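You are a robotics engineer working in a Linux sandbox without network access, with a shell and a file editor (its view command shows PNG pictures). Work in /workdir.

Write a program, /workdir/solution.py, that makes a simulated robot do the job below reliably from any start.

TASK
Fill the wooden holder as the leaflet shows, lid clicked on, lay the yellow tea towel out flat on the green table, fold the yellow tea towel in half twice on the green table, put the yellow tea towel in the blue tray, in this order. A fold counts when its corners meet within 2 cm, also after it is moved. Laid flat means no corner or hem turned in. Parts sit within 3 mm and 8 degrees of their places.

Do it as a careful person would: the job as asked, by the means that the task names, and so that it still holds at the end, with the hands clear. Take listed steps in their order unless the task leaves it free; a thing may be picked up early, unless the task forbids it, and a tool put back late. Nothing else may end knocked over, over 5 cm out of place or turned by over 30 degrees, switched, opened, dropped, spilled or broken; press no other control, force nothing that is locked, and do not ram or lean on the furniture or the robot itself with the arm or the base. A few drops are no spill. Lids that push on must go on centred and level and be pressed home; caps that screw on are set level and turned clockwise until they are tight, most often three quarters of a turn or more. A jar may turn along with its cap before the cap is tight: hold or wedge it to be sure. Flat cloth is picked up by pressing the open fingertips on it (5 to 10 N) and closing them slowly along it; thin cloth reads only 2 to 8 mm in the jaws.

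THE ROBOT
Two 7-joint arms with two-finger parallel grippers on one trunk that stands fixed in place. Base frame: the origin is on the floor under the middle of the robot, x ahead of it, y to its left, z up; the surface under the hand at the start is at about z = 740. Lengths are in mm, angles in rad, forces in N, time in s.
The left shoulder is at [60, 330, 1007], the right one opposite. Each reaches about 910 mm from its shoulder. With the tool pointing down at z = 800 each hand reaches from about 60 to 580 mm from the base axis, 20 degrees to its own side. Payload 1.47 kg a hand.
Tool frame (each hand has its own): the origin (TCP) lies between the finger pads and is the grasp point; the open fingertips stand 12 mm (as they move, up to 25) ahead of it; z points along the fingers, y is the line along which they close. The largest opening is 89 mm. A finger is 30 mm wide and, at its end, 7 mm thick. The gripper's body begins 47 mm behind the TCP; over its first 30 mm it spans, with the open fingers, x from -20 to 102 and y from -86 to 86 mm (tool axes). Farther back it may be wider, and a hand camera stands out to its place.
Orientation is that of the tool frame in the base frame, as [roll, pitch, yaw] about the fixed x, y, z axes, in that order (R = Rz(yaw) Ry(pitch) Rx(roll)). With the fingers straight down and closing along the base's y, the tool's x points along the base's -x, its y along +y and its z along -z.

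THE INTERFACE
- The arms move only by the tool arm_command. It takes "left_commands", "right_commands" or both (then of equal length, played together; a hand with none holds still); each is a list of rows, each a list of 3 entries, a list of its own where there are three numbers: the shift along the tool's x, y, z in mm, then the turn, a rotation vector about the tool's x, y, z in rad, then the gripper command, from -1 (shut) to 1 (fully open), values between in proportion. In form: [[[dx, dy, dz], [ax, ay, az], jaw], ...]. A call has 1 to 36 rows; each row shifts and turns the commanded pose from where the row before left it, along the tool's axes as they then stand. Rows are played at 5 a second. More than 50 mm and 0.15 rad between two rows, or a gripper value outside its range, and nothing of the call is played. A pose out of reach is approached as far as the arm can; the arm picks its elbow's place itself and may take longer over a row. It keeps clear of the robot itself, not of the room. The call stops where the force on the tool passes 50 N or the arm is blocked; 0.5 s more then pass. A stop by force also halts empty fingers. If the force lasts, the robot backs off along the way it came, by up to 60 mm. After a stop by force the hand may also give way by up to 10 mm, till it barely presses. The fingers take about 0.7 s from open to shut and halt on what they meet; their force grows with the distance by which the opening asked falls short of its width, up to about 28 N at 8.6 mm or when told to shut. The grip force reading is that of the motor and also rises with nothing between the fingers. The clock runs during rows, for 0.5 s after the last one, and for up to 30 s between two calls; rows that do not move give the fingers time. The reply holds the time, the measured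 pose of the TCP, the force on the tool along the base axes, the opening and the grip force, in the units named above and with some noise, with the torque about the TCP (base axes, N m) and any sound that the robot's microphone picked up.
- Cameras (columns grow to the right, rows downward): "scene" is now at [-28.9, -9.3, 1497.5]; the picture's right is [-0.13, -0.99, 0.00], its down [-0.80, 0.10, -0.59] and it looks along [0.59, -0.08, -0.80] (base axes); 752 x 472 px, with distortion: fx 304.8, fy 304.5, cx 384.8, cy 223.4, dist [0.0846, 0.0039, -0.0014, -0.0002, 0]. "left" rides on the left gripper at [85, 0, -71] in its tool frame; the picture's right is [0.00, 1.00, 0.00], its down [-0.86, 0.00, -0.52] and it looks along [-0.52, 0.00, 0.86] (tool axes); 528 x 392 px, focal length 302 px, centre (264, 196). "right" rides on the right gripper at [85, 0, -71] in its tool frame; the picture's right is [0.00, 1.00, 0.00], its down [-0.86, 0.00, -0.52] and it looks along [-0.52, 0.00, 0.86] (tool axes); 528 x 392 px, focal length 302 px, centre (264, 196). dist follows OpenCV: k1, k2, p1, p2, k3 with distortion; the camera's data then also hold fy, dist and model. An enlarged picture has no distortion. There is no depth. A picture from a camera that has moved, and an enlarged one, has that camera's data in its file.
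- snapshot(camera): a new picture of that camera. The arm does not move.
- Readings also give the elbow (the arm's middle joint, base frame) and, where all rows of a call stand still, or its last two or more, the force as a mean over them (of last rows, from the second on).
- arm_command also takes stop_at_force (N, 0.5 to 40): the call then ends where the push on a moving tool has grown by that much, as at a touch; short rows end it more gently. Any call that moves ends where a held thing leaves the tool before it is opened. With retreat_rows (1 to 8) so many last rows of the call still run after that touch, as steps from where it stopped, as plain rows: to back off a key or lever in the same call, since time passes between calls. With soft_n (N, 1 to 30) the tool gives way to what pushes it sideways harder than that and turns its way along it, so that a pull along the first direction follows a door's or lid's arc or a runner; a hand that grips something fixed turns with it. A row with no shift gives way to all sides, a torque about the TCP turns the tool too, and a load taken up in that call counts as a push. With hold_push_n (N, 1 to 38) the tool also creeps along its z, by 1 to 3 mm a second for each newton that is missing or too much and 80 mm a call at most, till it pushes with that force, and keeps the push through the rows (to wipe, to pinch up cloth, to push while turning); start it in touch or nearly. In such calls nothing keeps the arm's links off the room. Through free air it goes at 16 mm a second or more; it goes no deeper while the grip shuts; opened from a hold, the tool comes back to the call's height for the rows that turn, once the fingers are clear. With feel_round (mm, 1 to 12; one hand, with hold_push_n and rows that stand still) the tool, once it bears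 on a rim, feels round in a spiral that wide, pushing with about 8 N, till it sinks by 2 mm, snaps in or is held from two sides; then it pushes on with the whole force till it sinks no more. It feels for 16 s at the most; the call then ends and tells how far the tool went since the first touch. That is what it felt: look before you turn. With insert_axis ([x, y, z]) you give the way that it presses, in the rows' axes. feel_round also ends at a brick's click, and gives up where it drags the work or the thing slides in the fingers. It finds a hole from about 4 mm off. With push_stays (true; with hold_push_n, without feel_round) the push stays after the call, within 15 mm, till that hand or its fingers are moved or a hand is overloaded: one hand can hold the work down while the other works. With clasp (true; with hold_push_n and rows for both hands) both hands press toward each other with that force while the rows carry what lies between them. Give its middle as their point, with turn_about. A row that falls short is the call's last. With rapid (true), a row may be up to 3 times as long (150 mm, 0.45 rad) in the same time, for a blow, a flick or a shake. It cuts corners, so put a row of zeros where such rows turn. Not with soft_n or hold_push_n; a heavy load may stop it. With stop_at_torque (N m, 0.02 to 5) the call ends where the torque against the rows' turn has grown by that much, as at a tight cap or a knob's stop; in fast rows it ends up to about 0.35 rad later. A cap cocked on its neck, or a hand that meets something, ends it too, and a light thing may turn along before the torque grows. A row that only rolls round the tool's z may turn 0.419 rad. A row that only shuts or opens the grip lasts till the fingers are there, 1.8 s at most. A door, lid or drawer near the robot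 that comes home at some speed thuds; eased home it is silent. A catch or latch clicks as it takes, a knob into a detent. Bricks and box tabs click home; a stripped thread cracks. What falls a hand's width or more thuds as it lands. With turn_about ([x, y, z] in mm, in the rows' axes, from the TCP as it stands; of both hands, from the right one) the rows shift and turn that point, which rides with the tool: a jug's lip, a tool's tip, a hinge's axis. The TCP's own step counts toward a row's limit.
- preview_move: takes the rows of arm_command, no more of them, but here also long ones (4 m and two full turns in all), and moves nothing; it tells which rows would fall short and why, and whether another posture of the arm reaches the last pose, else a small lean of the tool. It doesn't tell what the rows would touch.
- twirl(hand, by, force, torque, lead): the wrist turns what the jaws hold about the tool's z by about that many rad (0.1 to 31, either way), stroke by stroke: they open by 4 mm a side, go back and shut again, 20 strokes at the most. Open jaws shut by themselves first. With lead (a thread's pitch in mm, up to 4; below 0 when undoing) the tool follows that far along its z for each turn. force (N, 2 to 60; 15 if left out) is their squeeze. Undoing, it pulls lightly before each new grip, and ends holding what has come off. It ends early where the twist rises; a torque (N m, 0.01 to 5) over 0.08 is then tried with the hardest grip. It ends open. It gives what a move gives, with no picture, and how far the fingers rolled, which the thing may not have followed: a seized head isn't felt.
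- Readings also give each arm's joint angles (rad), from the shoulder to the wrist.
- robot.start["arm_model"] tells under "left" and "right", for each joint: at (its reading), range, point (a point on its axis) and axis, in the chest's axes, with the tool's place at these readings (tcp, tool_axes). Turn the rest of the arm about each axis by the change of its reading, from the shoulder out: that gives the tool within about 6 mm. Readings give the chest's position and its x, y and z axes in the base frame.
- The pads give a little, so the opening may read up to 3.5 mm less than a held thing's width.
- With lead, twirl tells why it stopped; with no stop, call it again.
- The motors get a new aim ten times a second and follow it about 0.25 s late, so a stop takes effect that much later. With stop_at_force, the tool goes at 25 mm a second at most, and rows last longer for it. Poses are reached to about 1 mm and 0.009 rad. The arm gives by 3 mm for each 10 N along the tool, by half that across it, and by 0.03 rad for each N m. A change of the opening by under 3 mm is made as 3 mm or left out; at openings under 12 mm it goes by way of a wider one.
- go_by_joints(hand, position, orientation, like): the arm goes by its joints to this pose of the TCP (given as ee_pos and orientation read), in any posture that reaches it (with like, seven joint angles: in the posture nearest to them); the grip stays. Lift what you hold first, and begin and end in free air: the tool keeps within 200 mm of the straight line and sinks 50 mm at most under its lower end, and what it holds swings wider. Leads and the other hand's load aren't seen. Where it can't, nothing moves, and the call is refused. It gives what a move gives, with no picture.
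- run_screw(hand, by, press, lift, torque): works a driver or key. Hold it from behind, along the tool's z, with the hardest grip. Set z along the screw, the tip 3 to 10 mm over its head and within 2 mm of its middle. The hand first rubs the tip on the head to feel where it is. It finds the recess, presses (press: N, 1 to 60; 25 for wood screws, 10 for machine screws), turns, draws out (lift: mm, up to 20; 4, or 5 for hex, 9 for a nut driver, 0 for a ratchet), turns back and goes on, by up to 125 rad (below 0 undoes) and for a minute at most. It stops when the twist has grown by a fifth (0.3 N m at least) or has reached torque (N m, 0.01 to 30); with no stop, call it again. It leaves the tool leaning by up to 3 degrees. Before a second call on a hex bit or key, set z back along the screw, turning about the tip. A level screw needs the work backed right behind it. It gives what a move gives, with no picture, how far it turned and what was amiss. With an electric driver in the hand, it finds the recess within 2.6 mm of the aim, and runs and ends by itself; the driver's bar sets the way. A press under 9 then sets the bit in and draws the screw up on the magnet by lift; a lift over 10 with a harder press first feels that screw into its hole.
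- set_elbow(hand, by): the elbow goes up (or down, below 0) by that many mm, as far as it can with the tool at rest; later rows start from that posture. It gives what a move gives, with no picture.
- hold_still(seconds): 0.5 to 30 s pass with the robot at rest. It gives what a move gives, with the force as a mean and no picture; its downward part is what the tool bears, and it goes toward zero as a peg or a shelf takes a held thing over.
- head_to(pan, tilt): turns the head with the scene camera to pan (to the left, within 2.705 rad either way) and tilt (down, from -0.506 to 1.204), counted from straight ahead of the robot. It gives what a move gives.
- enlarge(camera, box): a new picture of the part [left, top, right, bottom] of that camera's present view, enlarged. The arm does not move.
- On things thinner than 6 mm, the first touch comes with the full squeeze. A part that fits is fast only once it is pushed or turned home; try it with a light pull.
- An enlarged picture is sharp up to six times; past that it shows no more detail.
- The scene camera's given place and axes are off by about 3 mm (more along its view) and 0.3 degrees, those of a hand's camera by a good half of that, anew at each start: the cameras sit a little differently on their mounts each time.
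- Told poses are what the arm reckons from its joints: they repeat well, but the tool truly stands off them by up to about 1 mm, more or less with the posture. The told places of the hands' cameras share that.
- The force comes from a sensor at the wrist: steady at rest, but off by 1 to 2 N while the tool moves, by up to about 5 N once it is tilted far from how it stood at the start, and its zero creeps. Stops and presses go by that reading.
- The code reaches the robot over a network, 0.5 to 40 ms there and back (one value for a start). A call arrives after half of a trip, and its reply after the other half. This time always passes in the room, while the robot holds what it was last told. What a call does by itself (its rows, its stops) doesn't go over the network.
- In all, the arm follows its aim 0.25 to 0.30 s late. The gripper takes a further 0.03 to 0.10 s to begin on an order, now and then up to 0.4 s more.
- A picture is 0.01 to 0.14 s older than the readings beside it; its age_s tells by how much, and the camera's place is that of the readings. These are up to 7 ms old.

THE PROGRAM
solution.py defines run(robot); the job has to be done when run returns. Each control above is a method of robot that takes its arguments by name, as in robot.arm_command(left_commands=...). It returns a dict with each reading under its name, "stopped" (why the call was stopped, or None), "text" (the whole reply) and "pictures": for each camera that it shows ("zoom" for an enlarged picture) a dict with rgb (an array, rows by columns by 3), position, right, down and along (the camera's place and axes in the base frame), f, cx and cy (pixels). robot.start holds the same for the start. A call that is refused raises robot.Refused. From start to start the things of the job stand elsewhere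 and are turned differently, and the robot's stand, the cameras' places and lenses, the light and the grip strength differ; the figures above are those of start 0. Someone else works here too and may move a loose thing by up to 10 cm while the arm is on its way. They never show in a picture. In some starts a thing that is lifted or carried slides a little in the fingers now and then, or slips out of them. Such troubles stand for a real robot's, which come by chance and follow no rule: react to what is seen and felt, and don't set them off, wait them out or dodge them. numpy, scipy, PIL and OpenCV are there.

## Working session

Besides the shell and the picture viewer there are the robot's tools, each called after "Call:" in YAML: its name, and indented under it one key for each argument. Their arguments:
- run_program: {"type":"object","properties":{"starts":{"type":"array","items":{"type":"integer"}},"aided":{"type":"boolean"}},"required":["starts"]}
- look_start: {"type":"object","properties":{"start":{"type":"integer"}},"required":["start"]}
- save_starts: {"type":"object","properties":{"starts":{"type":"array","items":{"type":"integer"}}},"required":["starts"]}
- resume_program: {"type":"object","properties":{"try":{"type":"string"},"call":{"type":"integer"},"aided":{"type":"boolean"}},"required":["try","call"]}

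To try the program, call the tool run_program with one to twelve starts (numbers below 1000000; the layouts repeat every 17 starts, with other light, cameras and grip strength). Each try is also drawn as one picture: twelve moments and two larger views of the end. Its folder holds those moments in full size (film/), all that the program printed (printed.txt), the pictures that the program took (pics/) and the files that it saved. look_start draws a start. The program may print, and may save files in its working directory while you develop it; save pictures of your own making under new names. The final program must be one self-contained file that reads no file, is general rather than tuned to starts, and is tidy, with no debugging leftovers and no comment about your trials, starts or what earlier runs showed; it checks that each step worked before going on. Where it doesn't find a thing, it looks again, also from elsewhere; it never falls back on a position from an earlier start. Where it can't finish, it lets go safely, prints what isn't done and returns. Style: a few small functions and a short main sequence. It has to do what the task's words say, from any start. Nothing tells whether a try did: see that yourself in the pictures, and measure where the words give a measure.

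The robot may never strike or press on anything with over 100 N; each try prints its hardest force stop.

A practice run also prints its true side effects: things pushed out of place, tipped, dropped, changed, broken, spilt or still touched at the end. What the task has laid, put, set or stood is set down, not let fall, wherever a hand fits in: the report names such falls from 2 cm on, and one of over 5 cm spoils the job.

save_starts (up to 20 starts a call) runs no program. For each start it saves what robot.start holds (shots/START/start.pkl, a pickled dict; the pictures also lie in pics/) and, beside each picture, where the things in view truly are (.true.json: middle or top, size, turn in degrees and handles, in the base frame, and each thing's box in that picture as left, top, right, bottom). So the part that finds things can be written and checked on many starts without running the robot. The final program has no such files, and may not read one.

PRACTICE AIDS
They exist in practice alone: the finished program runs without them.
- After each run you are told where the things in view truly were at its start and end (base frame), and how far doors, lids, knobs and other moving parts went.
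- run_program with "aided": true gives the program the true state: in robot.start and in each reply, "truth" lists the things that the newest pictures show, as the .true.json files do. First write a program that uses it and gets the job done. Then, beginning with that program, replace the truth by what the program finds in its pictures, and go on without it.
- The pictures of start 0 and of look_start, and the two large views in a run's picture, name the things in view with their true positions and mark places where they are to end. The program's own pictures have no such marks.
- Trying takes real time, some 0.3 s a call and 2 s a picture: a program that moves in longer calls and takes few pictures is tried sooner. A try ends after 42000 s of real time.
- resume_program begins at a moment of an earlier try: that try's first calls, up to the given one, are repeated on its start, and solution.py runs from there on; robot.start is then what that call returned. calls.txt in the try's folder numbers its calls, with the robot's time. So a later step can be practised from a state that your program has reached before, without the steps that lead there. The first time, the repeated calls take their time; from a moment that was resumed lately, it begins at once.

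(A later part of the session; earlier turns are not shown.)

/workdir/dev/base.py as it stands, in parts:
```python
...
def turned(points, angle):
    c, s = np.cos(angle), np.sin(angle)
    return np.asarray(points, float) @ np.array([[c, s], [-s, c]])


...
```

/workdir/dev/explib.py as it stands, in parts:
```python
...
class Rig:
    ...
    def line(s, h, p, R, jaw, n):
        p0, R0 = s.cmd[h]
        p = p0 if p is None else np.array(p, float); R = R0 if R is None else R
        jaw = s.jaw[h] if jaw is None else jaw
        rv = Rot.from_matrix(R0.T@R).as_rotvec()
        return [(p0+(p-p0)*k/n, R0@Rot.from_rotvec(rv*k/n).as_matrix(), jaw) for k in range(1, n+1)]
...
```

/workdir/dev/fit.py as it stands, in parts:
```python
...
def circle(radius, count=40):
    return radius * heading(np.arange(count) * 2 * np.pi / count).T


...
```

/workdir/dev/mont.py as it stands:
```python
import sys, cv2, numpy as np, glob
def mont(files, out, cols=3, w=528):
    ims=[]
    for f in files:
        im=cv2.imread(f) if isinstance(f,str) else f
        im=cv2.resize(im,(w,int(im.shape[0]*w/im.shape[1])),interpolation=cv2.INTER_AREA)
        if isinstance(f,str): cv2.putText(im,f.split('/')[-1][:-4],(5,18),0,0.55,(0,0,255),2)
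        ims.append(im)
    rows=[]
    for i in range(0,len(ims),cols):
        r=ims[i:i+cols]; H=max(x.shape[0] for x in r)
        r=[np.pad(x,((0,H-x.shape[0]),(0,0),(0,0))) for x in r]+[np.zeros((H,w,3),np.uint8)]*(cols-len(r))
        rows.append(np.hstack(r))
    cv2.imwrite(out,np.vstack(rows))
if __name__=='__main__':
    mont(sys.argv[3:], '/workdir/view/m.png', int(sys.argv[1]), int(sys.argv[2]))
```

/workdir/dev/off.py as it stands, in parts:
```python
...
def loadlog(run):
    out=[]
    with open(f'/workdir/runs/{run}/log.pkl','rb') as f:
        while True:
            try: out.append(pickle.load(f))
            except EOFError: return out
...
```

```bash
cd /workdir/runs; for r in 9 10; do grep -E "touch|pressed|inspect lid" 009_start$r/notes.txt | cut -c1-150; done; grep -A14 "inspect dye pot" 009_start13/notes.txt | cut -c1-170 | head -24; grep -E "SLIPPED|fallen" 009_*/notes.txt | cut -c1-210
```

```text
[272 320s] inspect lid [488.76 265.62 739.55   0.  ] 0.95
[289 343s] touch [ 0.47  0.23 -9.95]
[290 347s] pressed [  1.47  -0.87 -11.45] [-11.8   2.3  21.6] []
[293 354s] touch [ 0.57 -0.47 -9.75]
[294 358s] pressed [  0.87  -0.47 -11.35] [-11.4   2.4  22. ] []
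[297 364s] touch [  0.87   0.33 -10.05]
[298 368s] pressed [  1.17  -0.37 -11.15] [-6.6  1.5 20.2] []
[220 262s] inspect lid [607.51 426.81 741.33   0.  ] 0.99
[246 293s] touch [  0.67  -0.91 -10.87]
[247 297s] pressed [  0.87  -1.01 -12.27] [-8.9  0.9 20.9] []
[250 303s] touch [  0.47  -0.11 -10.97]
[251 307s] pressed [  0.97  -0.21 -12.27] [-8.4  1.  20.7] []
[254 312s] touch [ -0.03  -0.01 -10.87]
[255 316s] pressed [ -0.13  -0.01 -12.37] [-8.5  1.  21. ] []
[196 227s] inspect dye pot [352.81 393.47 737.44   0.  ] 0.92
[198 228s] pregrasp [-0.22  0.25  0.    0.  ] 0.82 [0.21 0.   0.  ]
[205 239s]    free fit [ 0.34  1.28 -2.41  0.   -1.47  1.05] 0.53
[205 239s] compare part [ 1.51  1.19 -0.01  0.   -2.61  1.46] 0.43 holder [ 0.61  0.07 -0.1   0.11] 0.95
[209 245s] down [0. 0.] [0.09 0.17 5.71] [ 0.4 -0.3  0.6]
[214 248s]    free fit [-1.08  0.38 -2.16  0.    1.01 -0.33] 0.54
[214 248s] compare part [-0.02  0.24  0.    0.   -0.05 -0.08] 0.44 holder [-0.06  0.3   0.    0.01] 0.9
[218 254s] down [0. 0.] [ 0.54 -0.73  5.72] [ 0.7 -0.2  0.3]
[221 257s] down [1.4 0. ] [1.75 0.4  5.72] [ 0.2 -0.3  0.4]
[224 261s] down [0.7  1.21] [1.16 0.69 5.72] [ 0.6 -1.3  0.8]
[227 264s] down [-0.7   1.21] [-0.51  1.3   5.5 ] [ 1.1 -1.   1. ]
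[230 268s] down [-1.4  0. ] [-1.43  0.33  5.51] [0.5 0.2 0.8]
[233 271s] down [-0.7  -1.21] [-0.02 -0.77 11.34] [0.4 0.3 0.3]
[236 274s] down [ 0.7  -1.21] [-0.04 -0.91 11.5 ] [0.3 0.5 0.4]
[241 277s]    free fit [-1.32 -0.46 -1.96  0.   -0.02  0.29] 0.54
009_start2/notes.txt:[71 92s] SLIPPED 20.7 [614.2 289.6] stopped in row 6 (left hand): the held thing left the tool; the commanded pose is now the measured one
009_start2/notes.txt:[74 94s] fallen [588.73 247.66 749.2    3.14  -0.76  -0.23] 0.56 [{'name': 'tiny pastry ring', 'centre': [597.0, 253.0, 748.0], 'size': [31.0, 31.0, 16.0], 'yaw': 84.0, 'tilt': 0, 'foot_top
009_start2/notes.txt:[76 97s] fallen [596.31 249.81 740.41   2.62  -0.06  -0.03] 0.84 [{'name': 'tiny pastry ring', 'centre': [597.0, 253.0, 748.0], 'size': [31.0, 31.0, 16.0], 'yaw': 84.0, 'tilt': 0, 'foot_top
009_start9/notes.txt:[246 290s] SLIPPED 30.0 [660.5 474.7] stopped in row 4 (left hand): the held thing left the tool; the commanded pose is now the measured one
009_start9/notes.txt:[249 292s] fallen [658.68 469.81 743.53   3.67  -0.23  -0.1 ] 0.65 [{'name': 'dye pot', 'centre': [662.0, 471.0, 755.0], 'size': [40.0, 40.0, 30.0], 'yaw': -22.0, 'tilt': 0, 'foot_top_z': [
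009_start9/notes.txt:[251 295s] fallen [662.68 472.11 738.47   3.14  -0.     0.01] 0.87 [{'name': 'dye pot', 'centre': [662.0, 471.0, 755.0], 'size': [40.0, 40.0, 30.0], 'yaw': -22.0, 'tilt': 0, 'foot_top_z': [
```

```bash
cd /workdir/dev; cat m8.py; grep -A60 "inspect dye pot" ../runs/009_start13/notes.txt | cut -c1-130 | sed -n 15,50p | awk 'NR%2==1'; python3 m8.py 009_start13:205 009_start13:241; grep -h "down" ../runs/009_*/notes.txt | awk '{print $4,$5}' | sort | uniq -c | sort -rn | head -5; grep -c "down" ../runs/009_*/notes.txt; grep -h "seated?" ../runs/009_*/notes.txt | awk '{print $4,$NF}' | sort | awk '{a[$1]=a[$1]" "$2} END{for(k in a)print k,a[k]}'
```

```text
from off import *
ALL={p.name:p for p in RINGS+STAMPS+[POT,LID]}
def draw(d):
    v=mkview(d); im=cv2.resize(bgr(v.rgb),None,fx=1.5,fy=1.5,interpolation=cv2.INTER_CUBIC)
    filled=[ALL[n] for n in d['filled']]
    for _,pts,_w in holder_edges(v,filled)(d['holder']):
        P=placed(d['holder'],pts); dots(im,v.pixels(P[~covered(v,P,d['blinds'],0)]),(0,255,255),1.5)
    part=ALL[d['part']]
    for _,pts,_w in part_edges(v,part)(d['seen']): dots(im,v.pixels(placed(d['seen'],pts)),(255,255,0),1.5)
    return im
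if __name__=='__main__':
    ims=[]
    for a in sys.argv[1:]:
        run,n=a.split(':'); ims.append(draw([d for d in loadlog(run) if d['n']==int(n) and d['tag']=='compare'][0]))
    mont(ims,'/workdir/view/m.png',2,792)
[241 277s]    free fit [-1.32 -0.46 -1.96  0.   -0.02  0.29] 0.54
[245 282s] down [0. 0.] [ 0.08 -0.19  5.67] [ 0.6 -0.3  0.5]
[251 290s] down [0.7  1.21] [1.01 0.64 5.39] [ 0.  -1.9  0.8]
[257 297s] down [-1.4  0. ] [-1.72 -0.02  5.36] [0.1 0.  0.4]
[263 303s] down [ 0.7  -1.21] [ 0.14 -1.09 11.39] [0.  0.6 0.1]
[269 309s] down [2.34 1.35] [ 1.94 -0.35 12.2 ] [-2.4 -0.5  1.2]
[275 315s] down [0.  2.7] [ 0.38  1.23 11.28] [-0.4 -2.9  0.8]
[281 321s] down [-2.34  1.35] [-2.94  2.51  5.06] [ 0.6 -0.6  0.7]
[287 327s] down [-2.34 -1.35] [-2.76  0.13 11.67] [-0.5  2.3  1. ]
[293 332s] down [-0.  -2.7] [ 0.02 -3.38 12.58] [0.4 0.8 0.1]
[299 338s] down [ 2.34 -1.35] [ 4.27 -2.52 12.62] [0.  0.2 0.7]
[304 341s] compare part [-0.54  0.15  0.04  0.   -1.61  0.68] 0.48 holder [-1.84  1.47  0.   -1.05] 0.9
[311 350s] down [1.4 0. ] [ 1.51 -0.16 10.2 ] [ 0.5  0.1 -0.9]
[317 357s] down [-0.7   1.21] [-0.36  1.16  5.49] [ 0.9 -1.2  0.6]
[323 364s] down [-0.7  -1.21] [-0.25 -0.8  11.29] [0.  0.5 0.2]
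[329 370s] down [2.7 0. ] [ 0.57 -0.31 10.79] [-2.5  1.4  1.3]
[335 375s] down [1.35 2.34] [ 1.5   1.47 11.81] [-0.6 -2.3  0.5]
[341 381s] down [-1.35  2.34] [-0.31  4.03 13.28] [ 0.4 -0.7  1.1]
    161 [0. 0.]
     32 [1.4 0.
     30 [0.7 1.21]
     30 [-0.7 1.21]
     23 [-1.4 0.
../runs/009_start0/notes.txt:21
../runs/009_start1/notes.txt:31
../runs/009_start10/notes.txt:19
../runs/009_start11/notes.txt:28
../runs/009_start13/notes.txt:64
../runs/009_start14/notes.txt:30
../runs/009_start2/notes.txt:10
../runs/009_start3/notes.txt:26
../runs/009_start4/notes.txt:11
../runs/009_start6/notes.txt:21
../runs/009_start7/notes.txt:22
../runs/009_start9/notes.txt:28
square  0.65 0.65 0.68 0.7 0.76 0.78 0.79 0.84 0.86
round  0.64 0.64 0.65 0.65 0.66 0.7 0.7 0.72 0.75
lid  0.58 0.6 0.61 0.62 0.63 0.64 0.92 0.96 0.96
tiny  0.75 0.81 0.82 0.82 0.84 0.9 0.9 0.94 0.96
triangular  0.79 0.8 0.8 0.81 0.85 0.85 0.86 0.89 0.91
oblong  0.71 0.75 0.79 0.79 0.81 0.86 0.86 0.89 0.89
```

View /workdir/view/m.png

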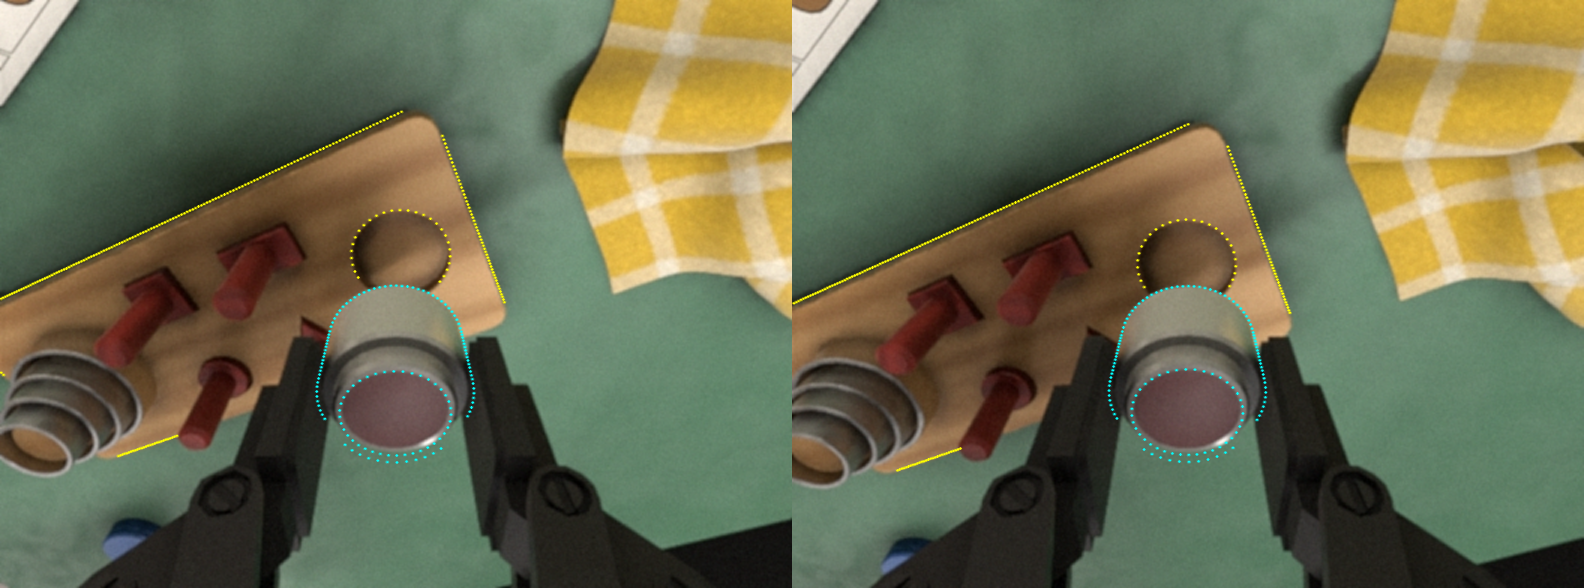

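```bash
cd /workdir/dev; cat > m16.py <<'EOF'
from off import *
import re
pre=sys.argv[1]
for run in sorted(glob.glob(f'/workdir/runs/{pre}_*')):
    L=[d for d in loadlog(os.path.basename(run)) if d['tag']=='compare']
    out=[]; seq=[]
    def flush():
        if seq:
            n,off,res=seq[-1]; d=[d for d in L if d['n']<n][-1]
            h=turned(res[:2],-d['hand'][3])
            if len(seq)>1: out.append(f"{d['part'][:3]}{d['part'].split()[-1][0]}#{len(seq)}({h[0]:.1f},{h[1]:.1f}) z0={seq[0][2][2]:.1f}")
        seq.clear()
    for l in open(run+'/notes.txt'):
        if ' inspect ' in l or 'DONE' in l or 'TROUBLE' in l: flush()
        if ' down ' in l:
            g=re.findall(r'\[([^\]]*)\]',l); seq.append((int(g[0].split()[0]),np.array(g[1].split(),float),np.array(g[2].split(),float)))
    print(run[-7:],' '.join(out))
EOF
python3 m16.py 009; grep -h -E "free fit|compare part|down" ../runs/009_start1/notes.txt | cut -c1-125 | sed -n 13,40p
```

```text
_start0 obls#2(0.3,-0.6) z0=8.2 dyep#6(-1.5,0.5) z0=6.0 lidl#6(-0.9,0.3) z0=4.5
_start1 squs#5(-0.8,0.4) z0=8.0 tris#2(0.4,-0.0) z0=8.0 rous#6(-1.4,0.5) z0=7.9 dyep#12(-0.8,0.9) z0=6.6
start10 larr#3(2.3,-0.2) z0=12.3 rous#2(-0.1,-0.2) z0=8.1 tris#2(0.2,-0.3) z0=8.3 dyep#5(-0.8,1.2) z0=6.2 lidl#2(0.2,0.1) z0=3.6
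start11 rous#6(-1.4,-0.6) z0=7.8 squs#6(-1.8,-0.2) z0=7.6 dyep#5(-1.1,0.9) z0=6.7 lidl#5(-0.4,1.1) z0=4.2
start13 tris#6(-1.2,-1.0) z0=7.9 squs#6(-0.8,-0.2) z0=8.1 dyep#46(3.2,-0.4) z0=5.7
start14 squs#6(-1.1,-0.2) z0=8.2 rous#6(-1.2,-0.1) z0=8.1 tris#6(-1.6,-0.9) z0=8.3 dyep#6(-1.9,-0.1) z0=6.5
_start2 
_start3 rous#6(-1.7,0.6) z0=7.5 squs#5(-0.8,0.7) z0=7.9 obls#3(1.6,-0.1) z0=10.9 tris#6(-0.7,-0.1) z0=7.8
_start4 rous#2(0.3,-0.1) z0=8.3
_start6 squs#2(-0.2,-0.4) z0=8.2 rous#7(-0.4,-1.1) z0=7.7 obls#5(-1.1,-0.4) z0=8.0
_start7 squs#2(0.1,-0.2) z0=8.1 obls#6(-0.9,-0.2) z0=7.5 rous#2(-0.4,0.2) z0=7.9 dyep#6(-0.7,-0.4) z0=6.1
_start9 squs#13(-1.2,-0.3) z0=8.0 rous#6(-1.5,-0.1) z0=8.3 tris#2(0.0,0.3) z0=8.0
[91 110s]    free fit [-0.37  0.98 -0.02 -0.2   0.31 -0.33] 1.0
[91 110s] compare part [-0.36  0.98  0.01 -0.19  0.28 -0.31] 1.0 holder [ 0.48 -0.45  0.   -0.1 ] 0.96
[95 115s] down [0. 0.] [ 0.75 -0.01  8.01] [0.  0.2 0.2]
[100 118s]    free fit [-0.14 -0.29 -0.11 -0.1   0.01 -0.15] 1.0
[100 118s] compare part [-0.09 -0.29  0.   -0.08 -0.08 -0.08] 1.0 holder [-0.09 -0.06  0.   -0.02] 0.97
[104 124s] down [0. 0.] [0.61 0.79 8.12] [0.  0.2 0.1]
[107 127s] down [1.4 0. ] [1.72 0.56 8.32] [0.1 0.3 0.1]
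[110 131s] down [0.7  1.21] [1.11 1.29 7.92] [0.  0.3 0.5]
[113 135s] down [-0.7   1.21] [-0.34  0.79 -0.09] [0.1 0.2 0.2]
[127 151s]    free fit [-0.23  0.71 -0.4  -0.59  0.05  0.  ] 1.0
[127 151s] compare part [-0.05  0.73 -0.   -0.66 -0.24  0.29] 1.0 holder [ 0.03 -0.1  -0.    0.16] 0.95
[131 157s] down [0. 0.] [ 0.2  -0.21 -0.  ] [-0.1  0.   0.6]
[145 173s]    free fit [-0.61  0.88 -0.45  0.83  0.02 -0.26] 1.0
[145 173s] compare part [-0.39  0.84  0.    0.95 -0.43 -0.19] 1.0 holder [ 0.37  0.5   0.   -0.09] 0.95
[149 178s] down [0. 0.] [0.46 0.05 8.  ] [0.  0.  0.5]
[154 181s]    free fit [-0.25  0.29 -0.38 -0.03 -0.03  0.2 ] 1.0
[154 181s] compare part [-0.07  0.26  0.    0.07 -0.41  0.26] 1.0 holder [ 0.04  0.15  0.   -0.05] 0.94
[158 188s] down [0. 0.] [ 0.39 -0.14  0.2 ] [0.1 0.2 0.4]
[172 203s]    free fit [-0.05  1.02  0.59  0.   -0.91  0.03] 1.0
[172 203s] compare part [-0.32  1.03  0.    0.   -0.32 -0.02] 1.0 holder [-0.49  0.02  0.    0.14] 0.99
[176 208s] down [0. 0.] [ 0.69 -0.16  7.91] [0.  0.3 0.2]
[181 211s]    free fit [ 0.84 -0.03  0.9   0.   -0.71 -0.03] 1.0
[181 211s] compare part [ 0.41 -0.03 -0.    0.    0.2  -0.08] 1.0 holder [ 0.24 -0.06  0.   -0.02] 0.99
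[185 216s] down [0. 0.] [ 0.39 -0.21  7.9 ] [0.  0.2 0.3]
[188 220s] down [1.4 0. ] [ 1.43 -0.1   7.9 ] [-0.1  0.3  0.4]
[191 223s] down [0.7  1.21] [0.64 0.99 8.09] [-0.2  0.2  0.8]
[194 226s] down [-0.7   1.21] [-0.44  1.54  7.8 ] [0.  0.3 0.6]
[197 231s] down [-1.4  0. ] [-1.34  0.64  0.1 ] [0.2 0.3 0.5]
```

```bash
cd /workdir/dev; cat > m17.py <<'EOF'
from off import *
import re
pre=sys.argv[1]; R=[]
for run in sorted(glob.glob(f'/workdir/runs/{pre}_*')):
    L=[d for d in loadlog(os.path.basename(run)) if d['tag']=='compare']
    for l in open(run+'/notes.txt'):
        if ' down ' in l:
            g=re.findall(r'\[([^\]]*)\]',l); n=int(g[0].split()[0]); off=np.array(g[1].split(),float); res=np.array(g[2].split(),float)
            d=[d for d in L if d['n']<n][-1]
            R.append((d['part'].split()[-1],*turned(res[:2],-d['hand'][3]),res[2],*turned(res[:2]-off,-d['hand'][3]),*(res[:2]-off),np.linalg.norm(off)<1e-6,run))
im=np.full((420,1600,3),255,np.uint8)
for k,kind in enumerate(('stamp','pot','lid','ring')):
    cv2.putText(im,kind,(400*k+5,15),0,.6,(0,0,0),1)
    for i in range(-3,4): cv2.line(im,(400*k+200+i*60,20),(400*k+200+i*60,400),(220,220,220) if i else (0,0,0),1); cv2.line(im,(400*k+10,210+i*60),(400*k+390,210+i*60),(220,220,220) if i else (0,0,0),1)
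    for r in R:
        if r[0]==kind and not (kind=='pot' and r[-1].endswith('009_start13')): cv2.circle(im,(int(400*k+200+r[1]*60),int(210-r[2]*60)),4,(0,160,0) if r[3]<3 else (0,0,255),-1)
    A=np.array([r[1:9] for r in R if r[0]==kind],float); F=A[A[:,7]>0]
    print(kind,'first tries',len(F),'ok',(F[:,2]<3).sum(),'drift hand',F[:,3:5].mean(0),F[:,3:5].std(0),'base',F[:,5:7].mean(0),F[:,5:7].std(0),'z ok',A[A[:,2]<3,2].mean())
cv2.imwrite('/workdir/view/m.png',im)
EOF
python3 m17.py 009
```

```text
stamp first tries 76 ok 30 drift hand [0.28 0.05] [0.37 0.36] base [ 0.32 -0.01] [0.38 0.32] z ok 0.144375
pot first tries 22 ok 5 drift hand [-0.2  -0.02] [0.32 0.29] base [-0.21  0.  ] [0.29 0.31] z ok 0.17545454545454547
lid first tries 14 ok 9 drift hand [ 0.46 -0.08] [0.25 0.31] base [ 0.45 -0.13] [0.24 0.32] z ok 1.7127272727272727
ring first tries 49 ok 47 drift hand [0.16 0.07] [0.36 0.34] base [0.15 0.06] [0.36 0.34] z ok 0.5668749999999999
```

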